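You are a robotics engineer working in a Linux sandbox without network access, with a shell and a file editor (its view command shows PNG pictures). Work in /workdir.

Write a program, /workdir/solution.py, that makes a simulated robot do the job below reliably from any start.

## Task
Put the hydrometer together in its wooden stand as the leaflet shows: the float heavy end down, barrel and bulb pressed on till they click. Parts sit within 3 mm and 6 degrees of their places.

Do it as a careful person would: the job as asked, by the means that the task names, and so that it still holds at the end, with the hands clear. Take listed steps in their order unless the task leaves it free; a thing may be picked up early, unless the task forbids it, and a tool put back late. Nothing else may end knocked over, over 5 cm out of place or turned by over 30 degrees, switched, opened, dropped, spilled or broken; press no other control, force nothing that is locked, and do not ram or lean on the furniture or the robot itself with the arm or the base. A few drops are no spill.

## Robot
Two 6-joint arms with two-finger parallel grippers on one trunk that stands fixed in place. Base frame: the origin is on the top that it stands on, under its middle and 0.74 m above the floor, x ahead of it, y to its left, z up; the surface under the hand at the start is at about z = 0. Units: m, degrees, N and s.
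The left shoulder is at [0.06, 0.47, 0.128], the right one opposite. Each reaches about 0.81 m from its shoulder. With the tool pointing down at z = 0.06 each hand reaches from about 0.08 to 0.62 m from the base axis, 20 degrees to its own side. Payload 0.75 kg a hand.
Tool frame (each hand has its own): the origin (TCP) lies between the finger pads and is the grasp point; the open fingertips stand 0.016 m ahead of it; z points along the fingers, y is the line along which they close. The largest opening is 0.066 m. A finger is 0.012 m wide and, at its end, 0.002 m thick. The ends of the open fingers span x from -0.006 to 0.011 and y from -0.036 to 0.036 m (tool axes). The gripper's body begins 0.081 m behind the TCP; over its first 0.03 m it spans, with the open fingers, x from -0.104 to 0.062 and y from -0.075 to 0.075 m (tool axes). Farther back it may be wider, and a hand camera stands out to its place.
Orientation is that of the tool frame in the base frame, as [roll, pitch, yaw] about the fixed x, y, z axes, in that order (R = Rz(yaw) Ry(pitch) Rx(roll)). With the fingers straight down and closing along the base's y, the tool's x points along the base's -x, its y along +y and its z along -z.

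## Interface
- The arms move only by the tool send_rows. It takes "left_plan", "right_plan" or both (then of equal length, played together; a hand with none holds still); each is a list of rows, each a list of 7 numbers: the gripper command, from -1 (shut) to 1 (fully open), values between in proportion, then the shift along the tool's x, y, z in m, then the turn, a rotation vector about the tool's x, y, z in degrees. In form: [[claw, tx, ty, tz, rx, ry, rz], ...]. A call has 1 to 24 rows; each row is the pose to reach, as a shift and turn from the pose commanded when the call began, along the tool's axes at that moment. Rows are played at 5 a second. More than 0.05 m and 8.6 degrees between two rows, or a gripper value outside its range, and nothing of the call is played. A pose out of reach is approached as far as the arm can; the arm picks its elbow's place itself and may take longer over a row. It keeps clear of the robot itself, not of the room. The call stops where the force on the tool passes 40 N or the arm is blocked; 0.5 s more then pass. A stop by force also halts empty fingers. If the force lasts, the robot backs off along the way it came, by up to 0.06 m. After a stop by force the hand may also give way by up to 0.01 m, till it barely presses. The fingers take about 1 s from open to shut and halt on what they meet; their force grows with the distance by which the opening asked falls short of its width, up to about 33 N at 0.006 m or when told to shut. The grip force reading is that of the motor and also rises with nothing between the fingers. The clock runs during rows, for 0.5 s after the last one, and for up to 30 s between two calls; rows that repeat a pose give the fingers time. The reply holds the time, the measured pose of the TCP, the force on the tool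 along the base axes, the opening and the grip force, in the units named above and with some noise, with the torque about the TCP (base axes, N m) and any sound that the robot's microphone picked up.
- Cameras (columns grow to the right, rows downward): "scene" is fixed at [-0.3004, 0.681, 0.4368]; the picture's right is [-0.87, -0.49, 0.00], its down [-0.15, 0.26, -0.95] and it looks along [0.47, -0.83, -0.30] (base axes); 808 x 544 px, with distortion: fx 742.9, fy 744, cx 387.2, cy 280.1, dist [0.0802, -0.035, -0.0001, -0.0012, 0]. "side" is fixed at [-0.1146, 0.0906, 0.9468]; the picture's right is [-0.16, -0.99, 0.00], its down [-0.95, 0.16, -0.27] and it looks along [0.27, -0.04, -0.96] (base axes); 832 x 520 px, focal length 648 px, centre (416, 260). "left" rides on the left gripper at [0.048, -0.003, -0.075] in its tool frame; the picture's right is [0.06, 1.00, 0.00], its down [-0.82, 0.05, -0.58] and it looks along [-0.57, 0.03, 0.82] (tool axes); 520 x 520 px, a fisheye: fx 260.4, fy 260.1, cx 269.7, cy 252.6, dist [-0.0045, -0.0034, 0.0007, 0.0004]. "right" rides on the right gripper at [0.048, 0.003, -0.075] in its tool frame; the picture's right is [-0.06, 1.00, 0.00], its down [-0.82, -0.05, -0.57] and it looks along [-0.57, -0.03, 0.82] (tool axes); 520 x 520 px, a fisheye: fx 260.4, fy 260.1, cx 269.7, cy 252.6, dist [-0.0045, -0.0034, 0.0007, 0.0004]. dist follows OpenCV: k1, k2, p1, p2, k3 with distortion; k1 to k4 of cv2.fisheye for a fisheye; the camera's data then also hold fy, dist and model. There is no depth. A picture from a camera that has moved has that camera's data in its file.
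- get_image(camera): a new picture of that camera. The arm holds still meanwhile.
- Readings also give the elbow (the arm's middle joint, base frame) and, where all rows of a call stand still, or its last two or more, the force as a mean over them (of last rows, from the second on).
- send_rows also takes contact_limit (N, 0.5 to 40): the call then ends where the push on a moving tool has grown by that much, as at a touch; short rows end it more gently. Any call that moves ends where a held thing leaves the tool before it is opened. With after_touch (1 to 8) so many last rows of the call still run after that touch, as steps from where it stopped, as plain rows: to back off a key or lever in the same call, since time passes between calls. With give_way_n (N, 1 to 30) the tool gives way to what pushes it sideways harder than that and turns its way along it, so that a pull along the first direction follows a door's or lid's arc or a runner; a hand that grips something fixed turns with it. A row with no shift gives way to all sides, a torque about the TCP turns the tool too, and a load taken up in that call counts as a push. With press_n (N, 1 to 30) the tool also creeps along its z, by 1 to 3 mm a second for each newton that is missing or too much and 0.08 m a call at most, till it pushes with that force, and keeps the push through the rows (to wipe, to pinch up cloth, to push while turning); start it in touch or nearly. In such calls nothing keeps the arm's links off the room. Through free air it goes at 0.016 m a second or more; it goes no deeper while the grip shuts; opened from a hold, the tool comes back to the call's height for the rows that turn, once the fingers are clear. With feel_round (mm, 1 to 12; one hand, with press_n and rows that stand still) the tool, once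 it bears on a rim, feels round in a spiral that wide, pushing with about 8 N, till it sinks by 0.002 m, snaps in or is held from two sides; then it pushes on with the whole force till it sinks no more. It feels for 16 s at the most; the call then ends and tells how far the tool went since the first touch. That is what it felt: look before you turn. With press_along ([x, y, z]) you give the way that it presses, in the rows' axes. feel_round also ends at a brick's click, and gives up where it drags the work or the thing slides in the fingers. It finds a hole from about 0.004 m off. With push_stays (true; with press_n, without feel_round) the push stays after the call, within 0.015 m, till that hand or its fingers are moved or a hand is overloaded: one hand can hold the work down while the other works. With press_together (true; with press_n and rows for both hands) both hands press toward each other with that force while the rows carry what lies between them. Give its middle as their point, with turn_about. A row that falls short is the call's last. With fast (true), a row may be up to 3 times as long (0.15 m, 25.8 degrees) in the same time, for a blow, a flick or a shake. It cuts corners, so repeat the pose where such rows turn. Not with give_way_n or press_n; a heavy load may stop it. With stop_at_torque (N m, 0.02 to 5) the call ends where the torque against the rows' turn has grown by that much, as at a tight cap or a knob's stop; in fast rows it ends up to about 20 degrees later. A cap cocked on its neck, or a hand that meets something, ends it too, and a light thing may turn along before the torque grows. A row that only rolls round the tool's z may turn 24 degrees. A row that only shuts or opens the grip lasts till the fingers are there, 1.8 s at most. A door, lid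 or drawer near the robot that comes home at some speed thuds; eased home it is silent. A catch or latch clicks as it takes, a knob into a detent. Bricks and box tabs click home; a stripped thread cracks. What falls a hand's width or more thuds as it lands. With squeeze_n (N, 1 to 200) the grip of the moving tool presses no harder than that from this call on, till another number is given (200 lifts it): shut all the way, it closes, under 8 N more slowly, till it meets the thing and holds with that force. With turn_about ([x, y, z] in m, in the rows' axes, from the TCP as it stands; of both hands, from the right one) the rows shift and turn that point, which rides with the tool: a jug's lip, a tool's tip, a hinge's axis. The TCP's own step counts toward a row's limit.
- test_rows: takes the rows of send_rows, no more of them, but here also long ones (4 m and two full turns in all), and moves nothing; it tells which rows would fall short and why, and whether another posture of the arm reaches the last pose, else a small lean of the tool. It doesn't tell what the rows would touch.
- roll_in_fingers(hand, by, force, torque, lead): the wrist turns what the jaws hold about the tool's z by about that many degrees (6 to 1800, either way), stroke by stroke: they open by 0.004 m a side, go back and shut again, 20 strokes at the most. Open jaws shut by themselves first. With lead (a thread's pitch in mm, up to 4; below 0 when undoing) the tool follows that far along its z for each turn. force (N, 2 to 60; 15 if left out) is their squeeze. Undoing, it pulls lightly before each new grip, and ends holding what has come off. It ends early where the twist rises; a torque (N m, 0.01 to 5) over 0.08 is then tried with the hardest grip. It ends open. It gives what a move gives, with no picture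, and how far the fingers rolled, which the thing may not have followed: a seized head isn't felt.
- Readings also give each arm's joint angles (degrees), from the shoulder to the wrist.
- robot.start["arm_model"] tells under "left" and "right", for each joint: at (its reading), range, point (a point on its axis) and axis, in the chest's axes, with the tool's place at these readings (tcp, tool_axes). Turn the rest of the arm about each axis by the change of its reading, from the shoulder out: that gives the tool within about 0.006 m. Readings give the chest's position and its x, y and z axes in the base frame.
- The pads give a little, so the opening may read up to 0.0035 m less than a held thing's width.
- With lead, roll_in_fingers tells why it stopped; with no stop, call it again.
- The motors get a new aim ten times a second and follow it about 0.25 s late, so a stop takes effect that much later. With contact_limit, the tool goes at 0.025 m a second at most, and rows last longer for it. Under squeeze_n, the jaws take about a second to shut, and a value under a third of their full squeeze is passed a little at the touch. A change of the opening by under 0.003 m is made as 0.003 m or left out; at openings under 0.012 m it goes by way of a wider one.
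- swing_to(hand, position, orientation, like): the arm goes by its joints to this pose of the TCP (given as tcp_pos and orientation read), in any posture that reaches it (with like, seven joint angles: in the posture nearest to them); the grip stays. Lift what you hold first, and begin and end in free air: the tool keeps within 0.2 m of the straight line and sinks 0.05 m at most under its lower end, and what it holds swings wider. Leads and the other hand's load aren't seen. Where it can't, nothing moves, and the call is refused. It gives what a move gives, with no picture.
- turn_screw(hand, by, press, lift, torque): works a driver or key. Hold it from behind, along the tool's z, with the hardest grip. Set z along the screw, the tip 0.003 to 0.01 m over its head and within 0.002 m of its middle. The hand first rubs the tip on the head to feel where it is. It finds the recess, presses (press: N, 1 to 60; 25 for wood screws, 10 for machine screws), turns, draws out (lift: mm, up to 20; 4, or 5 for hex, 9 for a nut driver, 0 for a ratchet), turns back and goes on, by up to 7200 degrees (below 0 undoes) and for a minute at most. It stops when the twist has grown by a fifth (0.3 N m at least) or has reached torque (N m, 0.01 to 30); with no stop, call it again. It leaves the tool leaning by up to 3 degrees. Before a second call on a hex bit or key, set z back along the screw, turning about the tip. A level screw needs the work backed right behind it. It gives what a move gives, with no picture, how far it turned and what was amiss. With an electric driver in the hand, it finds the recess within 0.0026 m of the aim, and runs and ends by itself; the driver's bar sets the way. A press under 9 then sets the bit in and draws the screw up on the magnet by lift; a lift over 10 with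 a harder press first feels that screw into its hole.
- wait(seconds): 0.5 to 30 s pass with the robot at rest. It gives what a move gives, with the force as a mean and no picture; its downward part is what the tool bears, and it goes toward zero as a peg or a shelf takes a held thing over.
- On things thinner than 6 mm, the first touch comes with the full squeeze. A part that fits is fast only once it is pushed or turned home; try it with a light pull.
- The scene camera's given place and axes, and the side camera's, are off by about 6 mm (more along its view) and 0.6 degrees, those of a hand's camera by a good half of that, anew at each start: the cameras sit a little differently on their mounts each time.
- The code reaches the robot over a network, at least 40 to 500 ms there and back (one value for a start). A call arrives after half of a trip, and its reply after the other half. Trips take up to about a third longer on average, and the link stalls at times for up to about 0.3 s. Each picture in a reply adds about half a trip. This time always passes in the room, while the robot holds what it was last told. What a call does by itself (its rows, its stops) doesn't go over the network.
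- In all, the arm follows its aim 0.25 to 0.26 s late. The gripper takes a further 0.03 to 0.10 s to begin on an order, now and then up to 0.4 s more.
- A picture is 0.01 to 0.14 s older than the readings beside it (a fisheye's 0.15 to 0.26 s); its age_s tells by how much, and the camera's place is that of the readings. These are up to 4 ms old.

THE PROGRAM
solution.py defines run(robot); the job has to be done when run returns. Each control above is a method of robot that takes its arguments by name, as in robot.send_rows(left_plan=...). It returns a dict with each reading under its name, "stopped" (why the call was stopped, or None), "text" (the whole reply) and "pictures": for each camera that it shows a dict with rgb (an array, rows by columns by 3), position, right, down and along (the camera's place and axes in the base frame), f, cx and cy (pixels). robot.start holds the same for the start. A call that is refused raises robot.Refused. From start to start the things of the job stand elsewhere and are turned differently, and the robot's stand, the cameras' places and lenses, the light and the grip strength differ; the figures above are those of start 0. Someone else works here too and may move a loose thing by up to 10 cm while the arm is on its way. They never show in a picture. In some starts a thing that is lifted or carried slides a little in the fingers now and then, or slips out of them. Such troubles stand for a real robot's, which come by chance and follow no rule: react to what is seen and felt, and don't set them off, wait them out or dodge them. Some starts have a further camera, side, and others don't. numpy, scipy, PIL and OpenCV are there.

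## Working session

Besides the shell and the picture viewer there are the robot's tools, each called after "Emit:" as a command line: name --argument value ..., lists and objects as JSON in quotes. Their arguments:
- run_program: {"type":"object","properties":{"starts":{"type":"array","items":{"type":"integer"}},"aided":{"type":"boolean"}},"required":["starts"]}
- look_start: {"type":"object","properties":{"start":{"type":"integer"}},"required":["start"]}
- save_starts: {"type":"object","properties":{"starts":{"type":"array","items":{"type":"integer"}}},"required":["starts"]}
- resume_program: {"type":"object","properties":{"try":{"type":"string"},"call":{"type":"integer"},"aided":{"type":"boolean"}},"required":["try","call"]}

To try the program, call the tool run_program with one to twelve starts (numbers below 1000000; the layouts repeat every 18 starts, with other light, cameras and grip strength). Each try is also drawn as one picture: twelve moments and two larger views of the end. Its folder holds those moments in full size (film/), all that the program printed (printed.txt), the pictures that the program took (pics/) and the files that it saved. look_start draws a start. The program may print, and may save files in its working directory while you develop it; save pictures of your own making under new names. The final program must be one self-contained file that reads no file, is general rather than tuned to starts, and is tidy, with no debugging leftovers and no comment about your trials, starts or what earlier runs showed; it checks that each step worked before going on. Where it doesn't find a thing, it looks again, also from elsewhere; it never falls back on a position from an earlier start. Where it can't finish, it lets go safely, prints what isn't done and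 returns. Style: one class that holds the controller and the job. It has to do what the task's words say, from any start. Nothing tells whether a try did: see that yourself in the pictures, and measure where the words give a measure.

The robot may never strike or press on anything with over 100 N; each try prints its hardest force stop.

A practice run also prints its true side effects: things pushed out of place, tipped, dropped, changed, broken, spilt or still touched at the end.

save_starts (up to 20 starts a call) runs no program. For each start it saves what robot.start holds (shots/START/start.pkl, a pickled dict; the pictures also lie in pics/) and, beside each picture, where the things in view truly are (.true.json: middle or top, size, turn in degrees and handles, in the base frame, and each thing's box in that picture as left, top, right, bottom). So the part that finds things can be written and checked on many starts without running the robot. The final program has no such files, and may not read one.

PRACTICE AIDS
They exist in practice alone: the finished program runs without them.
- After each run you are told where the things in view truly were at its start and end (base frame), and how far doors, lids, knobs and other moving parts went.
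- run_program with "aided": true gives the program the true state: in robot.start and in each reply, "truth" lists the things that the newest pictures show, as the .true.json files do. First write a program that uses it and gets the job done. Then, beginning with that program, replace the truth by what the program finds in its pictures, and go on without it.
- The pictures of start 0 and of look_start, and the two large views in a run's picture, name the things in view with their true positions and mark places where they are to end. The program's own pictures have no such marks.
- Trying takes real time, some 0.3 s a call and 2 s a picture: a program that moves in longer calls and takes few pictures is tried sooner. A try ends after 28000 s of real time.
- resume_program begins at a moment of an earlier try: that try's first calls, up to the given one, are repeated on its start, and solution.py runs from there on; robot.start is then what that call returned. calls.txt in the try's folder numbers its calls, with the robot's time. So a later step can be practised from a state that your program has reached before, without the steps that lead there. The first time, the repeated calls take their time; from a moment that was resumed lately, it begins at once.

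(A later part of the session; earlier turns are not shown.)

Emit:
run_program --starts '[140,141,142,143,144,145,146,147,148,149,150,154]' --aided true

```text
start 140: the program ran to its end; ended at 410 s after 254 calls; force stops 0; side effects: none; picture: runs/029_start140/film.png
truly, at the start (base frame, m): rubber nozzle middle [0.092, 0.082, 0.03], turned 123.0 degrees; yellow collar middle [0.142, -0.331, 0.007], turned -76.0 degrees; striped float middle [0.254, -0.173, 0.056], turned -93.0 degrees; clear barrel middle [0.199, 0.314, 0.076], turned -75.0 degrees; red rubber bulb middle [0.103, -0.096, 0.023], turned -168.0 degrees; leaflet middle [0.442, 0.051, 0.133], turned -98.0 degrees; long drying rack middle [0.25, -0.258, 0.02], turned -93.0 degrees; drying rack middle [0.21, 0.271, 0.025], turned -75.0 degrees
truly, at the end (base frame, m): rubber nozzle middle [0.181, 0.019, 0.04], turned -175.0 degrees; yellow collar middle [0.181, 0.02, 0.064], turned -155.0 degrees; striped float middle [0.181, 0.018, 0.117], turned -59.0 degrees; clear barrel middle [0.181, 0.019, 0.125], turned 5.0 degrees; red rubber bulb middle [0.181, 0.019, 0.213], turned -94.0 degrees; long drying rack middle [0.249, -0.258, 0.02], turned -93.0 degrees; drying rack middle [0.21, 0.271, 0.025], turned -75.0 degrees; leaflet middle [0.442, 0.051, 0.133], turned -98.0 degrees
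The hydrometer is assembled.

start 141: the program ran to its end; ended at 484 s after 267 calls; force stops 0; side effects: none; picture: runs/029_start141/film.png
truly, at the start (base frame, m): rubber nozzle middle [0.061, -0.075, 0.03], turned -43.0 degrees; yellow collar middle [0.254, -0.187, 0.007], turned -48.0 degrees; striped float middle [0.16, -0.135, 0.056], turned -90.0 degrees; clear barrel middle [0.184, 0.319, 0.076], turned -121.0 degrees; red rubber bulb middle [0.009, -0.22, 0.023], turned 126.0 degrees; leaflet middle [0.441, -0.073, 0.133], turned -101.0 degrees; drying rack middle [0.161, 0.28, 0.025], turned -121.0 degrees; long drying rack middle [0.16, -0.22, 0.02], turned -90.0 degrees
truly, at the end (base frame, m): rubber nozzle middle [0.181, 0.02, 0.04], turned -104.0 degrees; yellow collar middle [0.18, 0.021, 0.064], turned 169.0 degrees; striped float middle [0.181, 0.02, 0.117], turned -104.0 degrees; clear barrel middle [0.181, 0.02, 0.125], turned -41.0 degrees; red rubber bulb middle [0.181, 0.02, 0.213], turned -60.0 degrees; drying rack middle [0.161, 0.28, 0.025], turned -121.0 degrees; long drying rack middle [0.16, -0.22, 0.02], turned -90.0 degrees; leaflet middle [0.441, -0.073, 0.133], turned -101.0 degrees
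Trouble: the bulb is not seen in the fingers
The hydrometer is assembled.

start 142: the program ran to its end; ended at 417 s after 273 calls; force stops 0; side effects: none; picture: runs/029_start142/film.png
truly, at the start (base frame, m): rubber nozzle middle [0.12, 0.237, 0.03], turned 112.0 degrees; yellow collar middle [0.277, -0.358, 0.014], turned -124.0 degrees; striped float middle [0.287, -0.241, 0.056], turned -116.0 degrees; clear barrel middle [0.207, 0.167, 0.076], turned -91.0 degrees; red rubber bulb middle [0.052, -0.189, 0.023], turned 43.0 degrees; leaflet middle [0.483, 0.004, 0.133], turned -80.0 degrees; drying rack middle [0.206, 0.122, 0.025], turned -91.0 degrees; long drying rack middle [0.249, -0.317, 0.02], turned -116.0 degrees
truly, at the end (base frame, m): rubber nozzle middle [0.18, -0.08, 0.04], turned 122.0 degrees; yellow collar middle [0.18, -0.079, 0.064], turned -19.0 degrees; striped float middle [0.179, -0.08, 0.117], turned -139.0 degrees; clear barrel middle [0.18, -0.08, 0.125], turned -112.0 degrees; red rubber bulb middle [0.18, -0.08, 0.213], turned -66.0 degrees; long drying rack middle [0.248, -0.318, 0.02], turned -116.0 degrees; drying rack middle [0.206, 0.122, 0.025], turned -91.0 degrees
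The hydrometer is assembled.

start 143: the program ran to its end; ended at 389 s after 253 calls; force stops 0; side effects: none; picture: runs/029_start143/film.png
truly, at the start (base frame, m): rubber nozzle middle [0.225, 0.146, 0.03], turned 129.0 degrees; yellow collar middle [-0.002, -0.168, 0.007], turned 160.0 degrees; striped float middle [0.178, -0.165, 0.056], turned -77.0 degrees; clear barrel middle [0.031, 0.274, 0.076], turned -58.0 degrees; red rubber bulb middle [0.104, 0.002, 0.023], turned 136.0 degrees; leaflet middle [0.455, 0.089, 0.133], turned -70.0 degrees; long drying rack middle [0.197, -0.248, 0.02], turned -77.0 degrees; drying rack middle [0.055, 0.236, 0.025], turned -58.0 degrees
truly, at the end (base frame, m): rubber nozzle middle [0.18, 0.02, 0.04], turned 141.0 degrees; yellow collar middle [0.179, 0.02, 0.064], turned 117.0 degrees; striped float middle [0.181, 0.02, 0.117], turned -107.0 degrees; clear barrel middle [0.18, 0.02, 0.125], turned 54.0 degrees; red rubber bulb middle [0.18, 0.02, 0.213], turned -56.0 degrees; long drying rack middle [0.197, -0.248, 0.02], turned -77.0 degrees; leaflet middle [0.455, 0.089, 0.133], turned -70.0 degrees; drying rack middle [0.055, 0.236, 0.025], turned -58.0 degrees
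The hydrometer is assembled.

start 144: the program ran to its end; ended at 419 s after 271 calls; force stops 0; side effects: none; picture: runs/029_start144/film.png
truly, at the start (base frame, m): rubber nozzle middle [0.102, 0.014, 0.03], turned 128.0 degrees; yellow collar middle [0.047, -0.171, 0.007], turned 114.0 degrees; striped float middle [0.16, -0.135, 0.056], turned -90.0 degrees; clear barrel middle [0.23, 0.239, 0.076], turned -126.0 degrees; red rubber bulb middle [0.261, -0.094, 0.023], turned 74.0 degrees; leaflet middle [0.456, -0.037, 0.133], turned -103.0 degrees; drying rack middle [0.203, 0.203, 0.025], turned -126.0 degrees; long drying rack middle [0.16, -0.22, 0.02], turned -90.0 degrees
truly, at the end (base frame, m): rubber nozzle middle [0.18, 0.019, 0.04], turned -169.0 degrees; yellow collar middle [0.18, 0.019, 0.064], turned 74.0 degrees; striped float middle [0.18, 0.019, 0.117], turned -112.0 degrees; clear barrel middle [0.18, 0.019, 0.125], turned -134.0 degrees; red rubber bulb middle [0.18, 0.019, 0.213], turned -75.0 degrees; drying rack middle [0.203, 0.203, 0.025], turned -126.0 degrees; long drying rack middle [0.16, -0.221, 0.02], turned -90.0 degrees
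The hydrometer is assembled.

start 145: the program ran to its end; ended at 406 s after 253 calls; force stops 0; side effects: none; picture: runs/029_start145/film.png
truly, at the start (base frame, m): rubber nozzle middle [0.25, -0.071, 0.03], turned -109.0 degrees; yellow collar middle [0.152, -0.044, 0.013], turned 2.0 degrees; striped float middle [0.16, -0.135, 0.056], turned -90.0 degrees; clear barrel middle [0.186, 0.289, 0.076], turned -88.0 degrees; red rubber bulb middle [0.042, -0.167, 0.023], turned -165.0 degrees; leaflet middle [0.468, -0.068, 0.133], turned -87.0 degrees; drying rack middle [0.187, 0.244, 0.025], turned -88.0 degrees; long drying rack middle [0.16, -0.22, 0.02], turned -90.0 degrees
truly, at the end (base frame, m): rubber nozzle middle [0.18, 0.02, 0.04], turned -80.0 degrees; yellow collar middle [0.18, 0.021, 0.064], turned -65.0 degrees; striped float middle [0.18, 0.02, 0.117], turned -112.0 degrees; clear barrel middle [0.18, 0.02, 0.125], turned -9.0 degrees; red rubber bulb middle [0.18, 0.02, 0.213], turned -37.0 degrees; drying rack middle [0.187, 0.245, 0.025], turned -88.0 degrees; long drying rack middle [0.16, -0.22, 0.02], turned -90.0 degrees; leaflet middle [0.468, -0.068, 0.133], turned -87.0 degrees
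The hydrometer is assembled.

start 146: the program ran to its end; ended at 586 s after 290 calls; force stops 0; side effects: none; picture: runs/029_start146/film.png
truly, at the start (base frame, m): rubber nozzle middle [0.217, 0.019, 0.03], turned 17.0 degrees; yellow collar middle [0.115, 0.038, 0.015], turned -49.0 degrees; striped float middle [0.119, 0.158, 0.056], turned 122.0 degrees; clear barrel middle [0.037, -0.259, 0.076], turned 101.0 degrees; red rubber bulb middle [0.273, 0.152, 0.023], turned 13.0 degrees; long drying rack middle [0.075, 0.231, 0.02], turned 122.0 degrees; drying rack middle [0.028, -0.215, 0.025], turned 101.0 degrees
truly, at the end (base frame, m): rubber nozzle middle [0.12, -0.02, 0.04], turned 26.0 degrees; yellow collar middle [0.119, -0.019, 0.064], turned -85.0 degrees; striped float middle [0.12, -0.018, 0.117], turned 110.0 degrees; clear barrel middle [0.12, -0.02, 0.125], turned 4.0 degrees; red rubber bulb middle [0.12, -0.02, 0.213], turned 50.0 degrees; long drying rack middle [0.074, 0.232, 0.02], turned 122.0 degrees
The hydrometer is assembled.

start 147: the program ran to its end; ended at 418 s after 254 calls; force stops 0; side effects: none; picture: runs/029_start147/film.png
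truly, at the start (base frame, m): rubber nozzle middle [0.251, -0.324, 0.03], turned -127.0 degrees; yellow collar middle [0.219, 0.345, 0.013], turned -135.0 degrees; striped float middle [0.169, 0.139, 0.056], turned 70.0 degrees; clear barrel middle [0.189, -0.225, 0.076], turned 121.0 degrees; red rubber bulb middle [0.041, 0.13, 0.023], turned 11.0 degrees; long drying rack middle [0.198, 0.219, 0.02], turned 70.0 degrees; drying rack middle [0.166, -0.186, 0.025], turned 121.0 degrees
truly, at the end (base frame, m): rubber nozzle middle [0.119, -0.019, 0.04], turned -117.0 degrees; yellow collar middle [0.119, -0.02, 0.064], turned -26.0 degrees; striped float middle [0.119, -0.02, 0.117], turned 84.0 degrees; clear barrel middle [0.119, -0.019, 0.125], turned 122.0 degrees; red rubber bulb middle [0.119, -0.019, 0.213], turned 70.0 degrees; long drying rack middle [0.198, 0.218, 0.02], turned 70.0 degrees; drying rack middle [0.166, -0.186, 0.025], turned 121.0 degrees
The hydrometer is assembled.

start 148: the program ran to its end; ended at 466 s after 253 calls; force stops 0; side effects: none; picture: runs/029_start148/film.png
truly, at the start (base frame, m): rubber nozzle middle [0.152, 0.068, 0.038], turned -90.0 degrees; yellow collar middle [0.093, -0.289, 0.007], turned -43.0 degrees; striped float middle [0.232, -0.132, 0.056], turned -96.0 degrees; clear barrel middle [0.13, 0.236, 0.076], turned -107.0 degrees; red rubber bulb middle [0.045, -0.118, 0.023], turned 155.0 degrees; leaflet middle [0.485, 0.054, 0.133], turned -90.0 degrees; long drying rack middle [0.223, -0.217, 0.02], turned -96.0 degrees; drying rack middle [0.117, 0.193, 0.025], turned -107.0 degrees
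truly, at the end (base frame, m): rubber nozzle middle [0.18, 0.02, 0.04], turned -101.0 degrees; yellow collar middle [0.179, 0.02, 0.064], turned -129.0 degrees; striped float middle [0.179, 0.019, 0.117], turned -95.0 degrees; clear barrel middle [0.18, 0.02, 0.125], turned -110.0 degrees; red rubber bulb middle [0.18, 0.02, 0.213], turned -29.0 degrees; long drying rack middle [0.223, -0.217, 0.02], turned -96.0 degrees; drying rack middle [0.117, 0.193, 0.025], turned -107.0 degrees
The hydrometer is assembled.

start 149: the program ran to its end; ended at 416 s after 253 calls; force stops 0; side effects: none; picture: runs/029_start149/film.png
truly, at the start (base frame, m): rubber nozzle middle [0.098, 0.117, 0.03], turned 85.0 degrees; yellow collar middle [0.068, -0.188, 0.007], turned 35.0 degrees; striped float middle [0.187, -0.188, 0.056], turned -62.0 degrees; clear barrel middle [0.041, 0.287, 0.076], turned -60.0 degrees; red rubber bulb middle [0.318, -0.125, 0.023], turned 136.0 degrees; leaflet middle [0.489, -0.06, 0.133], turned -83.0 degrees; long drying rack middle [0.228, -0.263, 0.02], turned -62.0 degrees; drying rack middle [0.063, 0.248, 0.025], turned -60.0 degrees
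truly, at the end (base frame, m): rubber nozzle middle [0.18, 0.02, 0.04], turned 135.0 degrees; yellow collar middle [0.179, 0.02, 0.064], turned -14.0 degrees; striped float middle [0.179, 0.019, 0.117], turned -95.0 degrees; clear barrel middle [0.18, 0.02, 0.125], turned 30.0 degrees; red rubber bulb middle [0.18, 0.02, 0.213], turned -120.0 degrees; long drying rack middle [0.227, -0.264, 0.02], turned -61.0 degrees; drying rack middle [0.063, 0.248, 0.025], turned -60.0 degrees
The hydrometer is assembled.

start 150: the program ran to its end; ended at 386 s after 251 calls; force stops 0; side effects: none; picture: runs/029_start150/film.png
truly, at the start (base frame, m): rubber nozzle middle [0.221, 0.086, 0.03], turned 79.0 degrees; yellow collar middle [0.035, -0.123, 0.007], turned 165.0 degrees; striped float middle [0.172, -0.224, 0.056], turned -75.0 degrees; clear barrel middle [0.085, 0.261, 0.076], turned -90.0 degrees; red rubber bulb middle [0.062, -0.234, 0.023], turned 111.0 degrees; long drying rack middle [0.194, -0.306, 0.02], turned -75.0 degrees; leaflet middle [0.426, -0.051, 0.133], turned -100.0 degrees
truly, at the end (base frame, m): rubber nozzle middle [0.13, -0.03, 0.04], turned 79.0 degrees; yellow collar middle [0.13, -0.029, 0.064], turned 137.0 degrees; striped float middle [0.13, -0.03, 0.117], turned -79.0 degrees; clear barrel middle [0.13, -0.03, 0.125], turned -41.0 degrees; red rubber bulb middle [0.13, -0.03, 0.213], turned -32.0 degrees; long drying rack middle [0.194, -0.306, 0.02], turned -75.0 degrees; drying rack middle [0.085, 0.216, 0.025], turned -90.0 degrees; leaflet middle [0.426, -0.051, 0.133], turned -100.0 degrees
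The hydrometer is assembled.

start 154: the program ran to its end; ended at 433 s after 274 calls; force stops 0; side effects: none; picture: runs/029_start154/film.png
truly, at the start (base frame, m): rubber nozzle middle [0.054, 0.311, 0.03], turned 105.0 degrees; yellow collar middle [0.242, -0.167, 0.007], turned -96.0 degrees; striped float middle [0.16, -0.135, 0.056], turned -90.0 degrees; clear barrel middle [0.089, 0.207, 0.076], turned -98.0 degrees; red rubber bulb middle [0.037, -0.125, 0.023], turned -17.0 degrees; leaflet middle [0.403, 0.047, 0.133], turned -96.0 degrees; long drying rack middle [0.16, -0.22, 0.02], turned -90.0 degrees; drying rack middle [0.083, 0.163, 0.025], turned -98.0 degrees
truly, at the end (base frame, m): rubber nozzle middle [0.18, 0.02, 0.04], turned -154.0 degrees; yellow collar middle [0.18, 0.019, 0.064], turned -137.0 degrees; striped float middle [0.18, 0.019, 0.117], turned -115.0 degrees; clear barrel middle [0.18, 0.02, 0.125], turned -17.0 degrees; red rubber bulb middle [0.18, 0.02, 0.213], turned -70.0 degrees; long drying rack middle [0.16, -0.222, 0.02], turned -90.0 degrees; leaflet middle [0.403, 0.047, 0.133], turned -96.0 degrees
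The hydrometer is assembled.
```

```bash
cd /workdir; mkdir -p backups; cp -r src backups/src_run029; for d in runs/029_*; do echo "== $d"; grep -E "TROUBLE|END|lean|set_down|find|recover|!!" $d/log.txt | grep -v "grip " | cut -c1-170; done
```

```text
== runs/029_start140
  > find barrel c19 t42
  > find float c23 t52
  !! call 103 t 179.2 None [('heard', 'snap')]
  !! call 242 t 381.9 None [('heard', 'snap')]
  lean [ 0.6 -0.9  0. ] [181.  19.  40.] [181.  19. 213.]
END calls 254 time 410.2 looks 52 cpu 39 ['nozzle', 'barrel', 'collar', 'float', 'bulb']
== runs/029_start141
  > find barrel c19 t45
  > find float c23 t57
  !! call 105 t 200.6 None [('heard', 'snap')]
    TROUBLE the bulb is not seen in the fingers c234
> recover  c234 t418
  !! call 255 t 452.8 None [('heard', 'snap')]
  lean [ 0.7 -0.4  0. ] [181.  20.  40.] [181.  20. 213.]
END calls 267 time 483.5 looks 53 cpu 38 ['nozzle', 'barrel', 'collar', 'float', 'bulb']
== runs/029_start142
  > find barrel c19 t40
  > find collar c23 t52
  > find float c35 t85
  !! call 115 t 204.1 None [('heard', 'snap')]
  !! call 260 t 387.2 None [('heard', 'snap')]
  lean [0.1 0.  0. ] [180. -80.  40.] [180. -80. 213.]
END calls 273 time 416.6 looks 56 cpu 43 ['nozzle', 'barrel', 'collar', 'float', 'bulb']
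== runs/029_start143
  > find barrel c19 t40
  > find float c23 t50
  !! call 102 t 166.8 None [('heard', 'snap')]
  !! call 241 t 362.5 None [('heard', 'snap')]
  lean [-0.3 -0.7  0. ] [180.  20.  40.] [180.  20. 213.]
END calls 253 time 389.2 looks 51 cpu 40 ['nozzle', 'barrel', 'collar', 'float', 'bulb']
== runs/029_start144
  > find barrel c19 t42
  > find float c23 t52
  !! call 110 t 179.8 None [('heard', 'snap')]
  !! call 259 t 392.2 None [('heard', 'snap')]
  lean [-0.4 -0.6  0. ] [180.  19.  40.] [180.  19. 213.]
END calls 271 time 419.1 looks 52 cpu 39 ['nozzle', 'barrel', 'collar', 'float', 'bulb']
== runs/029_start145
  > find barrel c19 t41
  > find float c23 t52
  !! call 103 t 173.8 None [('heard', 'snap')]
  !! call 241 t 377.6 None [('heard', 'snap')]
  lean [ 0.1 -0.2  0. ] [180.  20.  40.] [180.  20. 213.]
END calls 253 time 406.2 looks 51 cpu 40 ['nozzle', 'barrel', 'collar', 'float', 'bulb']
== runs/029_start146
  > find barrel c19 t48
  > find float c58 t171
  !! call 138 t 312.4 None [('heard', 'snap')]
  !! call 276 t 545.2 None [('heard', 'snap')]
  lean [-0.   0.6  0. ] [120. -20.  40.] [120. -20. 213.]
END calls 290 time 586.0 looks 64 cpu 45 ['nozzle', 'barrel', 'collar', 'float', 'bulb']
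== runs/029_start147
  > find barrel c19 t41
  > find float c22 t48
  !! call 100 t 168.7 None [('heard', 'snap')]
  !! call 240 t 377.9 None [('heard', 'snap')]
  lean [-0.3  0.8  0. ] [119. -19.  40.] [119. -19. 213.]
END calls 254 time 418.1 looks 51 cpu 35 ['nozzle', 'barrel', 'collar', 'float', 'bulb']
== runs/029_start148
  > find barrel c19 t46
  > find float c23 t58
  !! call 102 t 198.9 None [('heard', 'snap')]
  !! call 240 t 433.3 None [('heard', 'snap')]
  lean [-0.7  0.   0. ] [180.  20.  40.] [180.  20. 213.]
END calls 253 time 466.2 looks 51 cpu 37 ['nozzle', 'barrel', 'collar', 'float', 'bulb']
== runs/029_start149
  > find barrel c19 t43
  > find float c23 t54
  !! call 103 t 181.2 None [('heard', 'snap')]
  !! call 240 t 383.5 None [('heard', 'snap')]
  lean [ 0.1 -0.4  0. ] [180.  20.  40.] [180.  20. 213.]
END calls 253 time 416.0 looks 51 cpu 38 ['nozzle', 'barrel', 'collar', 'float', 'bulb']
== runs/029_start150
  > find barrel c19 t38
  > find float c23 t49
  !! call 103 t 169.9 None [('heard', 'snap')]
  !! call 237 t 354.6 None [('heard', 'snap')]
  lean [-0.1  0.1  0. ] [130. -30.  40.] [130. -30. 213.]
END calls 251 time 386.3 looks 51 cpu 37 ['nozzle', 'barrel', 'collar', 'float', 'bulb']
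== runs/029_start154
  > find barrel c19 t41
  > find float c23 t53
  !! call 106 t 184.8 None [('heard', 'snap')]
  !! call 261 t 401.9 None [('heard', 'snap')]
  lean [ 0.1 -0.4  0. ] [180.  20.  40.] [180.  20. 213.]
END calls 274 time 433.0 looks 53 cpu 42 ['nozzle', 'barrel', 'collar', 'float', 'bulb']
```

View /workdir/runs/029_start146/film.png

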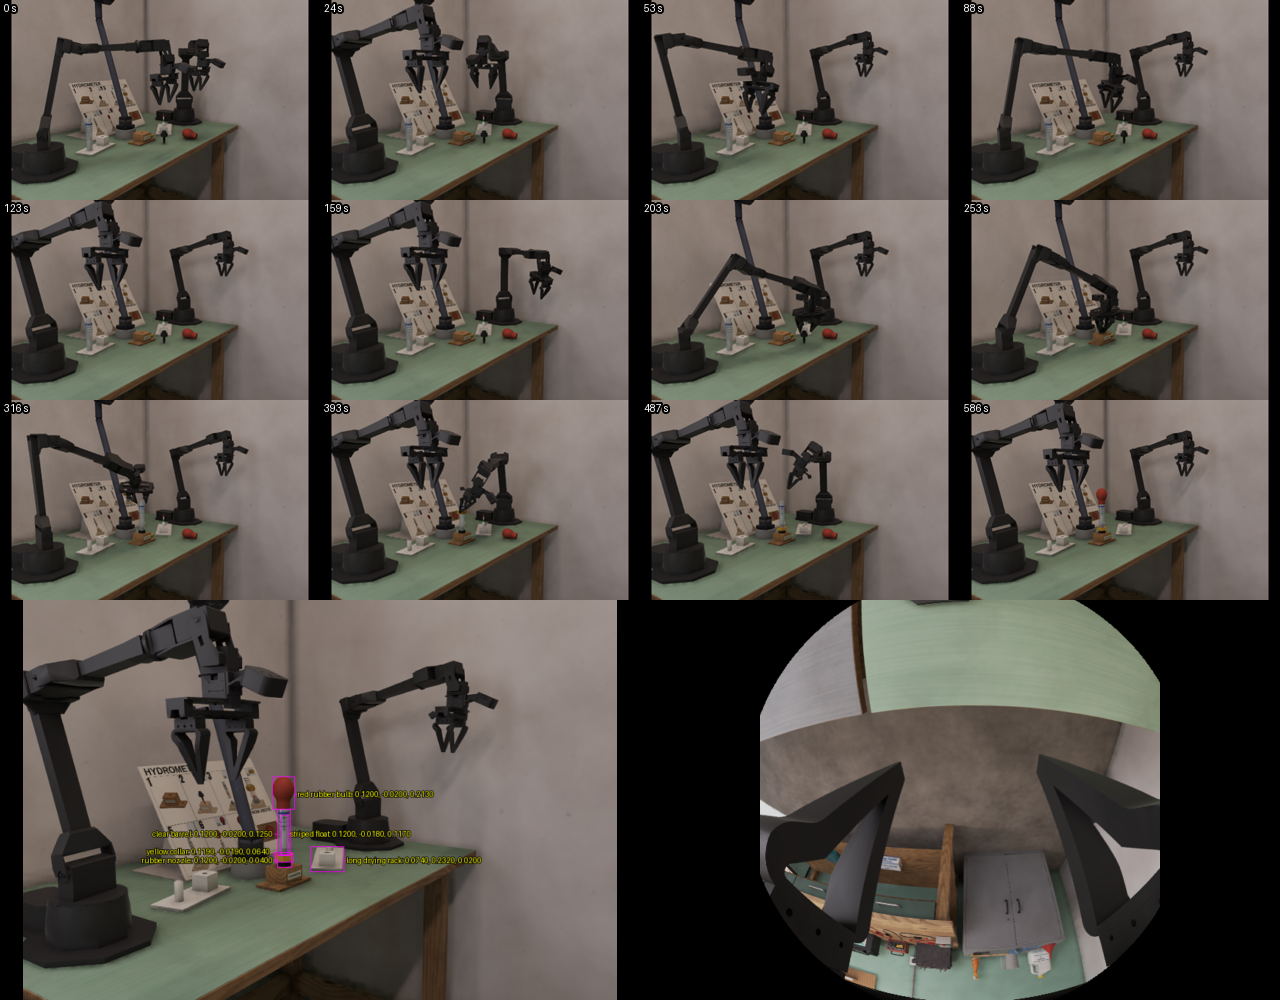

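Emit:
run_program --starts '[151,152,153,155,156,157,158,159,160,161,162,163]' --aided true

```text
start 151: the program ran to its end; ended at 399 s after 274 calls; force stops 0; side effects: none; picture: runs/030_start151/film.png
truly, at the start (base frame, m): rubber nozzle middle [0.217, 0.096, 0.03], turned 165.0 degrees; yellow collar middle [0.173, -0.067, 0.011], turned -23.0 degrees; striped float middle [0.054, 0.103, 0.056], turned 100.0 degrees; clear barrel middle [0.07, -0.275, 0.076], turned 108.0 degrees; red rubber bulb middle [0.222, 0.307, 0.023], turned 58.0 degrees; long drying rack middle [0.038, 0.186, 0.02], turned 100.0 degrees; drying rack middle [0.056, -0.232, 0.025], turned 108.0 degrees
truly, at the end (base frame, m): rubber nozzle middle [0.12, -0.02, 0.04], turned 175.0 degrees; yellow collar middle [0.12, -0.02, 0.064], turned -81.0 degrees; striped float middle [0.118, -0.017, 0.117], turned 121.0 degrees; clear barrel middle [0.12, -0.02, 0.125], turned 39.0 degrees; red rubber bulb middle [0.12, -0.02, 0.213], turned -21.0 degrees; drying rack middle [0.056, -0.232, 0.025], turned 108.0 degrees
The hydrometer is assembled.

start 152: the program ran to its end; ended at 417 s after 257 calls; force stops 0; side effects: none; picture: runs/030_start152/film.png
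truly, at the start (base frame, m): rubber nozzle middle [0.203, -0.013, 0.03], turned -77.0 degrees; yellow collar middle [0.284, 0.174, 0.007], turned -35.0 degrees; striped float middle [0.14, 0.135, 0.056], turned 90.0 degrees; clear barrel middle [0.013, -0.252, 0.076], turned 70.0 degrees; red rubber bulb middle [0.028, 0.249, 0.023], turned -54.0 degrees; long drying rack middle [0.14, 0.22, 0.02], turned 90.0 degrees; drying rack middle [0.028, -0.21, 0.025], turned 70.0 degrees
truly, at the end (base frame, m): rubber nozzle middle [0.12, -0.019, 0.04], turned -82.0 degrees; yellow collar middle [0.121, -0.02, 0.064], turned 15.0 degrees; striped float middle [0.12, -0.018, 0.117], turned 82.0 degrees; clear barrel middle [0.12, -0.019, 0.125], turned -18.0 degrees; red rubber bulb middle [0.12, -0.019, 0.213], turned 3.0 degrees; long drying rack middle [0.14, 0.22, 0.02], turned 90.0 degrees
The hydrometer is assembled.

start 153: the program ran to its end; ended at 390 s after 254 calls; force stops 0; side effects: none; picture: runs/030_start153/film.png
truly, at the start (base frame, m): rubber nozzle middle [0.094, -0.006, 0.03], turned 114.0 degrees; yellow collar middle [0.258, -0.086, 0.007], turned 165.0 degrees; striped float middle [0.128, -0.109, 0.056], turned -98.0 degrees; clear barrel middle [0.146, 0.241, 0.076], turned -115.0 degrees; red rubber bulb middle [0.231, -0.3, 0.023], turned -174.0 degrees; leaflet middle [0.445, 0.011, 0.133], turned -100.0 degrees; drying rack middle [0.127, 0.2, 0.025], turned -115.0 degrees; long drying rack middle [0.116, -0.193, 0.02], turned -98.0 degrees
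truly, at the end (base frame, m): rubber nozzle middle [0.18, 0.019, 0.04], turned 174.0 degrees; yellow collar middle [0.181, 0.02, 0.064], turned 163.0 degrees; striped float middle [0.181, 0.019, 0.117], turned -117.0 degrees; clear barrel middle [0.18, 0.019, 0.125], turned -14.0 degrees; red rubber bulb middle [0.18, 0.019, 0.213], turned -78.0 degrees; drying rack middle [0.127, 0.2, 0.025], turned -115.0 degrees; long drying rack middle [0.116, -0.193, 0.02], turned -98.0 degrees
The hydrometer is assembled.

start 155: the program ran to its end; ended at 397 s after 269 calls; force stops 0; side effects: none; picture: runs/030_start155/film.png
truly, at the start (base frame, m): rubber nozzle middle [0.098, 0.093, 0.03], turned 42.0 degrees; yellow collar middle [0.262, -0.138, 0.007], turned -44.0 degrees; striped float middle [0.16, -0.135, 0.056], turned -90.0 degrees; clear barrel middle [0.118, 0.313, 0.076], turned -72.0 degrees; red rubber bulb middle [0.032, -0.191, 0.023], turned -67.0 degrees; leaflet middle [0.458, -0.069, 0.133], turned -98.0 degrees; long drying rack middle [0.16, -0.22, 0.02], turned -90.0 degrees; drying rack middle [0.132, 0.27, 0.025], turned -72.0 degrees
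truly, at the end (base frame, m): rubber nozzle middle [0.18, 0.02, 0.04], turned 103.0 degrees; yellow collar middle [0.181, 0.02, 0.064], turned -28.0 degrees; striped float middle [0.18, 0.019, 0.117], turned -116.0 degrees; clear barrel middle [0.18, 0.02, 0.125], turned 18.0 degrees; red rubber bulb middle [0.18, 0.02, 0.213], turned -111.0 degrees; drying rack middle [0.132, 0.27, 0.025], turned -72.0 degrees; long drying rack middle [0.16, -0.22, 0.02], turned -90.0 degrees; leaflet middle [0.458, -0.069, 0.133], turned -98.0 degrees
The hydrometer is assembled.

start 156: the program ran to its end; ended at 395 s after 267 calls; force stops 0; side effects: none; picture: runs/030_start156/film.png
truly, at the start (base frame, m): rubber nozzle middle [0.037, 0.312, 0.03], turned 84.0 degrees; yellow collar middle [0.189, -0.043, 0.015], turned 83.0 degrees; striped float middle [0.137, -0.16, 0.056], turned -121.0 degrees; clear barrel middle [0.278, 0.293, 0.076], turned -86.0 degrees; red rubber bulb middle [0.278, -0.17, 0.023], turned 3.0 degrees; leaflet middle [0.475, 0.082, 0.133], turned -100.0 degrees; drying rack middle [0.282, 0.248, 0.025], turned -86.0 degrees; long drying rack middle [0.094, -0.233, 0.02], turned -121.0 degrees
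truly, at the end (base frame, m): rubber nozzle middle [0.18, 0.02, 0.04], turned -162.0 degrees; yellow collar middle [0.179, 0.02, 0.064], turned 38.0 degrees; striped float middle [0.18, 0.02, 0.117], turned -147.0 degrees; clear barrel middle [0.18, 0.02, 0.125], turned -34.0 degrees; red rubber bulb middle [0.18, 0.02, 0.213], turned -78.0 degrees; drying rack middle [0.282, 0.248, 0.025], turned -86.0 degrees; long drying rack middle [0.094, -0.234, 0.02], turned -121.0 degrees; leaflet middle [0.475, 0.082, 0.133], turned -100.0 degrees
The hydrometer is assembled.

start 157: the program ran to its end; ended at 473 s after 274 calls; force stops 0; side effects: none; picture: runs/030_start157/film.png
truly, at the start (base frame, m): rubber nozzle middle [0.205, 0.164, 0.03], turned -171.0 degrees; yellow collar middle [0.264, -0.206, 0.013], turned -37.0 degrees; striped float middle [0.218, -0.151, 0.056], turned -90.0 degrees; clear barrel middle [0.062, 0.277, 0.076], turned -58.0 degrees; red rubber bulb middle [0.116, -0.174, 0.023], turned -126.0 degrees; leaflet middle [0.444, 0.143, 0.133], turned -107.0 degrees; long drying rack middle [0.218, -0.236, 0.02], turned -90.0 degrees; drying rack middle [0.086, 0.239, 0.025], turned -58.0 degrees
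truly, at the end (base frame, m): rubber nozzle middle [0.18, 0.02, 0.04], turned -130.0 degrees; yellow collar middle [0.18, 0.019, 0.064], turned -79.0 degrees; striped float middle [0.18, 0.019, 0.117], turned -126.0 degrees; clear barrel middle [0.18, 0.02, 0.125], turned 41.0 degrees; red rubber bulb middle [0.18, 0.02, 0.213], turned -94.0 degrees; long drying rack middle [0.218, -0.236, 0.02], turned -90.0 degrees; leaflet middle [0.444, 0.143, 0.133], turned -107.0 degrees; drying rack middle [0.086, 0.239, 0.025], turned -58.0 degrees
The hydrometer is assembled.

start 158: the program ran to its end; ended at 493 s after 257 calls; force stops 0; side effects: none; picture: runs/030_start158/film.png
truly, at the start (base frame, m): rubber nozzle middle [0.092, 0.082, 0.03], turned 123.0 degrees; yellow collar middle [0.142, -0.331, 0.007], turned -76.0 degrees; striped float middle [0.254, -0.173, 0.056], turned -93.0 degrees; clear barrel middle [0.199, 0.314, 0.076], turned -75.0 degrees; red rubber bulb middle [0.103, -0.096, 0.023], turned -168.0 degrees; leaflet middle [0.442, 0.051, 0.133], turned -98.0 degrees; long drying rack middle [0.25, -0.258, 0.02], turned -93.0 degrees; drying rack middle [0.211, 0.271, 0.025], turned -75.0 degrees
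truly, at the end (base frame, m): rubber nozzle middle [0.181, 0.021, 0.04], turned -177.0 degrees; yellow collar middle [0.181, 0.021, 0.064], turned -137.0 degrees; striped float middle [0.181, 0.02, 0.117], turned -113.0 degrees; clear barrel middle [0.181, 0.02, 0.125], turned 0.0 degrees; red rubber bulb middle [0.181, 0.02, 0.213], turned -94.0 degrees; drying rack middle [0.211, 0.271, 0.025], turned -75.0 degrees; long drying rack middle [0.25, -0.258, 0.02], turned -93.0 degrees; leaflet middle [0.442, 0.051, 0.133], turned -98.0 degrees
The hydrometer is assembled.

start 159: the program ran to its end; ended at 451 s after 301 calls; force stops 0; side effects: none; picture: runs/030_start159/film.png
truly, at the start (base frame, m): rubber nozzle middle [0.061, -0.075, 0.03], turned -43.0 degrees; yellow collar middle [0.254, -0.187, 0.007], turned -48.0 degrees; striped float middle [0.16, -0.135, 0.056], turned -90.0 degrees; clear barrel middle [0.184, 0.319, 0.076], turned -121.0 degrees; red rubber bulb middle [0.009, -0.22, 0.023], turned 126.0 degrees; leaflet middle [0.441, -0.073, 0.133], turned -101.0 degrees; long drying rack middle [0.16, -0.22, 0.02], turned -90.0 degrees; drying rack middle [0.161, 0.28, 0.025], turned -121.0 degrees
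truly, at the end (base frame, m): rubber nozzle middle [0.181, 0.021, 0.04], turned -102.0 degrees; yellow collar middle [0.181, 0.021, 0.064], turned -31.0 degrees; striped float middle [0.18, 0.02, 0.117], turned -108.0 degrees; clear barrel middle [0.18, 0.02, 0.125], turned -40.0 degrees; red rubber bulb middle [0.18, 0.019, 0.213], turned -53.0 degrees; drying rack middle [0.161, 0.28, 0.025], turned -121.0 degrees; long drying rack middle [0.16, -0.221, 0.02], turned -90.0 degrees; leaflet middle [0.441, -0.073, 0.133], turned -101.0 degrees
Trouble: the collar has moved
The hydrometer is assembled.

start 160: the program ran to its end; ended at 422 s after 256 calls; force stops 0; side effects: none; picture: runs/030_start160/film.png
truly, at the start (base frame, m): rubber nozzle middle [0.12, 0.237, 0.03], turned 112.0 degrees; yellow collar middle [0.277, -0.358, 0.014], turned -124.0 degrees; striped float middle [0.287, -0.241, 0.056], turned -116.0 degrees; clear barrel middle [0.207, 0.167, 0.076], turned -91.0 degrees; red rubber bulb middle [0.052, -0.189, 0.023], turned 43.0 degrees; leaflet middle [0.483, 0.004, 0.133], turned -80.0 degrees; drying rack middle [0.206, 0.122, 0.025], turned -91.0 degrees; long drying rack middle [0.249, -0.317, 0.02], turned -116.0 degrees
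truly, at the end (base frame, m): rubber nozzle middle [0.18, -0.08, 0.04], turned 114.0 degrees; yellow collar middle [0.179, -0.079, 0.064], turned 14.0 degrees; striped float middle [0.18, -0.08, 0.117], turned -152.0 degrees; clear barrel middle [0.179, -0.08, 0.125], turned -111.0 degrees; red rubber bulb middle [0.179, -0.08, 0.213], turned -65.0 degrees; long drying rack middle [0.248, -0.317, 0.02], turned -117.0 degrees; drying rack middle [0.206, 0.122, 0.025], turned -91.0 degrees
The hydrometer is assembled.

start 161: the program ran to its end; ended at 399 s after 264 calls; force stops 0; side effects: none; picture: runs/030_start161/film.png
truly, at the start (base frame, m): rubber nozzle middle [0.225, 0.146, 0.03], turned 129.0 degrees; yellow collar middle [-0.002, -0.168, 0.007], turned 160.0 degrees; striped float middle [0.178, -0.165, 0.056], turned -77.0 degrees; clear barrel middle [0.031, 0.274, 0.076], turned -58.0 degrees; red rubber bulb middle [0.104, 0.002, 0.023], turned 136.0 degrees; leaflet middle [0.455, 0.089, 0.133], turned -70.0 degrees; long drying rack middle [0.197, -0.248, 0.02], turned -77.0 degrees; drying rack middle [0.055, 0.236, 0.025], turned -58.0 degrees
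truly, at the end (base frame, m): rubber nozzle middle [0.181, 0.02, 0.04], turned 130.0 degrees; yellow collar middle [0.181, 0.019, 0.064], turned 99.0 degrees; striped float middle [0.181, 0.019, 0.117], turned -97.0 degrees; clear barrel middle [0.181, 0.02, 0.125], turned 51.0 degrees; red rubber bulb middle [0.181, 0.02, 0.213], turned -129.0 degrees; long drying rack middle [0.197, -0.248, 0.02], turned -77.0 degrees; leaflet middle [0.455, 0.089, 0.133], turned -70.0 degrees; drying rack middle [0.055, 0.236, 0.025], turned -58.0 degrees
Trouble: the right arm cannot reach that far
The hydrometer is assembled.

start 162: the program ran to its end; ended at 397 s after 262 calls; force stops 0; side effects: none; picture: runs/030_start162/film.png
truly, at the start (base frame, m): rubber nozzle middle [0.102, 0.014, 0.03], turned 128.0 degrees; yellow collar middle [0.048, -0.17, 0.007], turned 114.0 degrees; striped float middle [0.16, -0.135, 0.056], turned -90.0 degrees; clear barrel middle [0.229, 0.239, 0.076], turned -126.0 degrees; red rubber bulb middle [0.261, -0.094, 0.023], turned 74.0 degrees; leaflet middle [0.456, -0.037, 0.133], turned -103.0 degrees; drying rack middle [0.203, 0.203, 0.025], turned -126.0 degrees; long drying rack middle [0.16, -0.22, 0.02], turned -90.0 degrees
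truly, at the end (base frame, m): rubber nozzle middle [0.18, 0.02, 0.04], turned -172.0 degrees; yellow collar middle [0.179, 0.02, 0.064], turned 79.0 degrees; striped float middle [0.181, 0.019, 0.117], turned -117.0 degrees; clear barrel middle [0.18, 0.02, 0.125], turned -135.0 degrees; red rubber bulb middle [0.18, 0.02, 0.213], turned -80.0 degrees; drying rack middle [0.203, 0.203, 0.025], turned -126.0 degrees; long drying rack middle [0.16, -0.22, 0.02], turned -90.0 degrees
The hydrometer is assembled.

start 163: the program ran to its end; ended at 409 s after 272 calls; force stops 0; side effects: none; picture: runs/030_start163/film.png
truly, at the start (base frame, m): rubber nozzle middle [0.25, -0.071, 0.03], turned -109.0 degrees; yellow collar middle [0.152, -0.044, 0.013], turned 2.0 degrees; striped float middle [0.16, -0.135, 0.056], turned -90.0 degrees; clear barrel middle [0.185, 0.289, 0.076], turned -88.0 degrees; red rubber bulb middle [0.043, -0.167, 0.023], turned -165.0 degrees; leaflet middle [0.468, -0.068, 0.133], turned -87.0 degrees; drying rack middle [0.187, 0.244, 0.025], turned -88.0 degrees; long drying rack middle [0.16, -0.22, 0.02], turned -90.0 degrees
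truly, at the end (base frame, m): rubber nozzle middle [0.179, 0.02, 0.04], turned -79.0 degrees; yellow collar middle [0.179, 0.02, 0.064], turned 8.0 degrees; striped float middle [0.18, 0.019, 0.117], turned -111.0 degrees; clear barrel middle [0.179, 0.02, 0.125], turned -8.0 degrees; red rubber bulb middle [0.179, 0.02, 0.213], turned -33.0 degrees; drying rack middle [0.187, 0.245, 0.025], turned -88.0 degrees; long drying rack middle [0.159, -0.221, 0.02], turned -90.0 degrees; leaflet middle [0.468, -0.068, 0.133], turned -87.0 degrees
The hydrometer is assembled.
```

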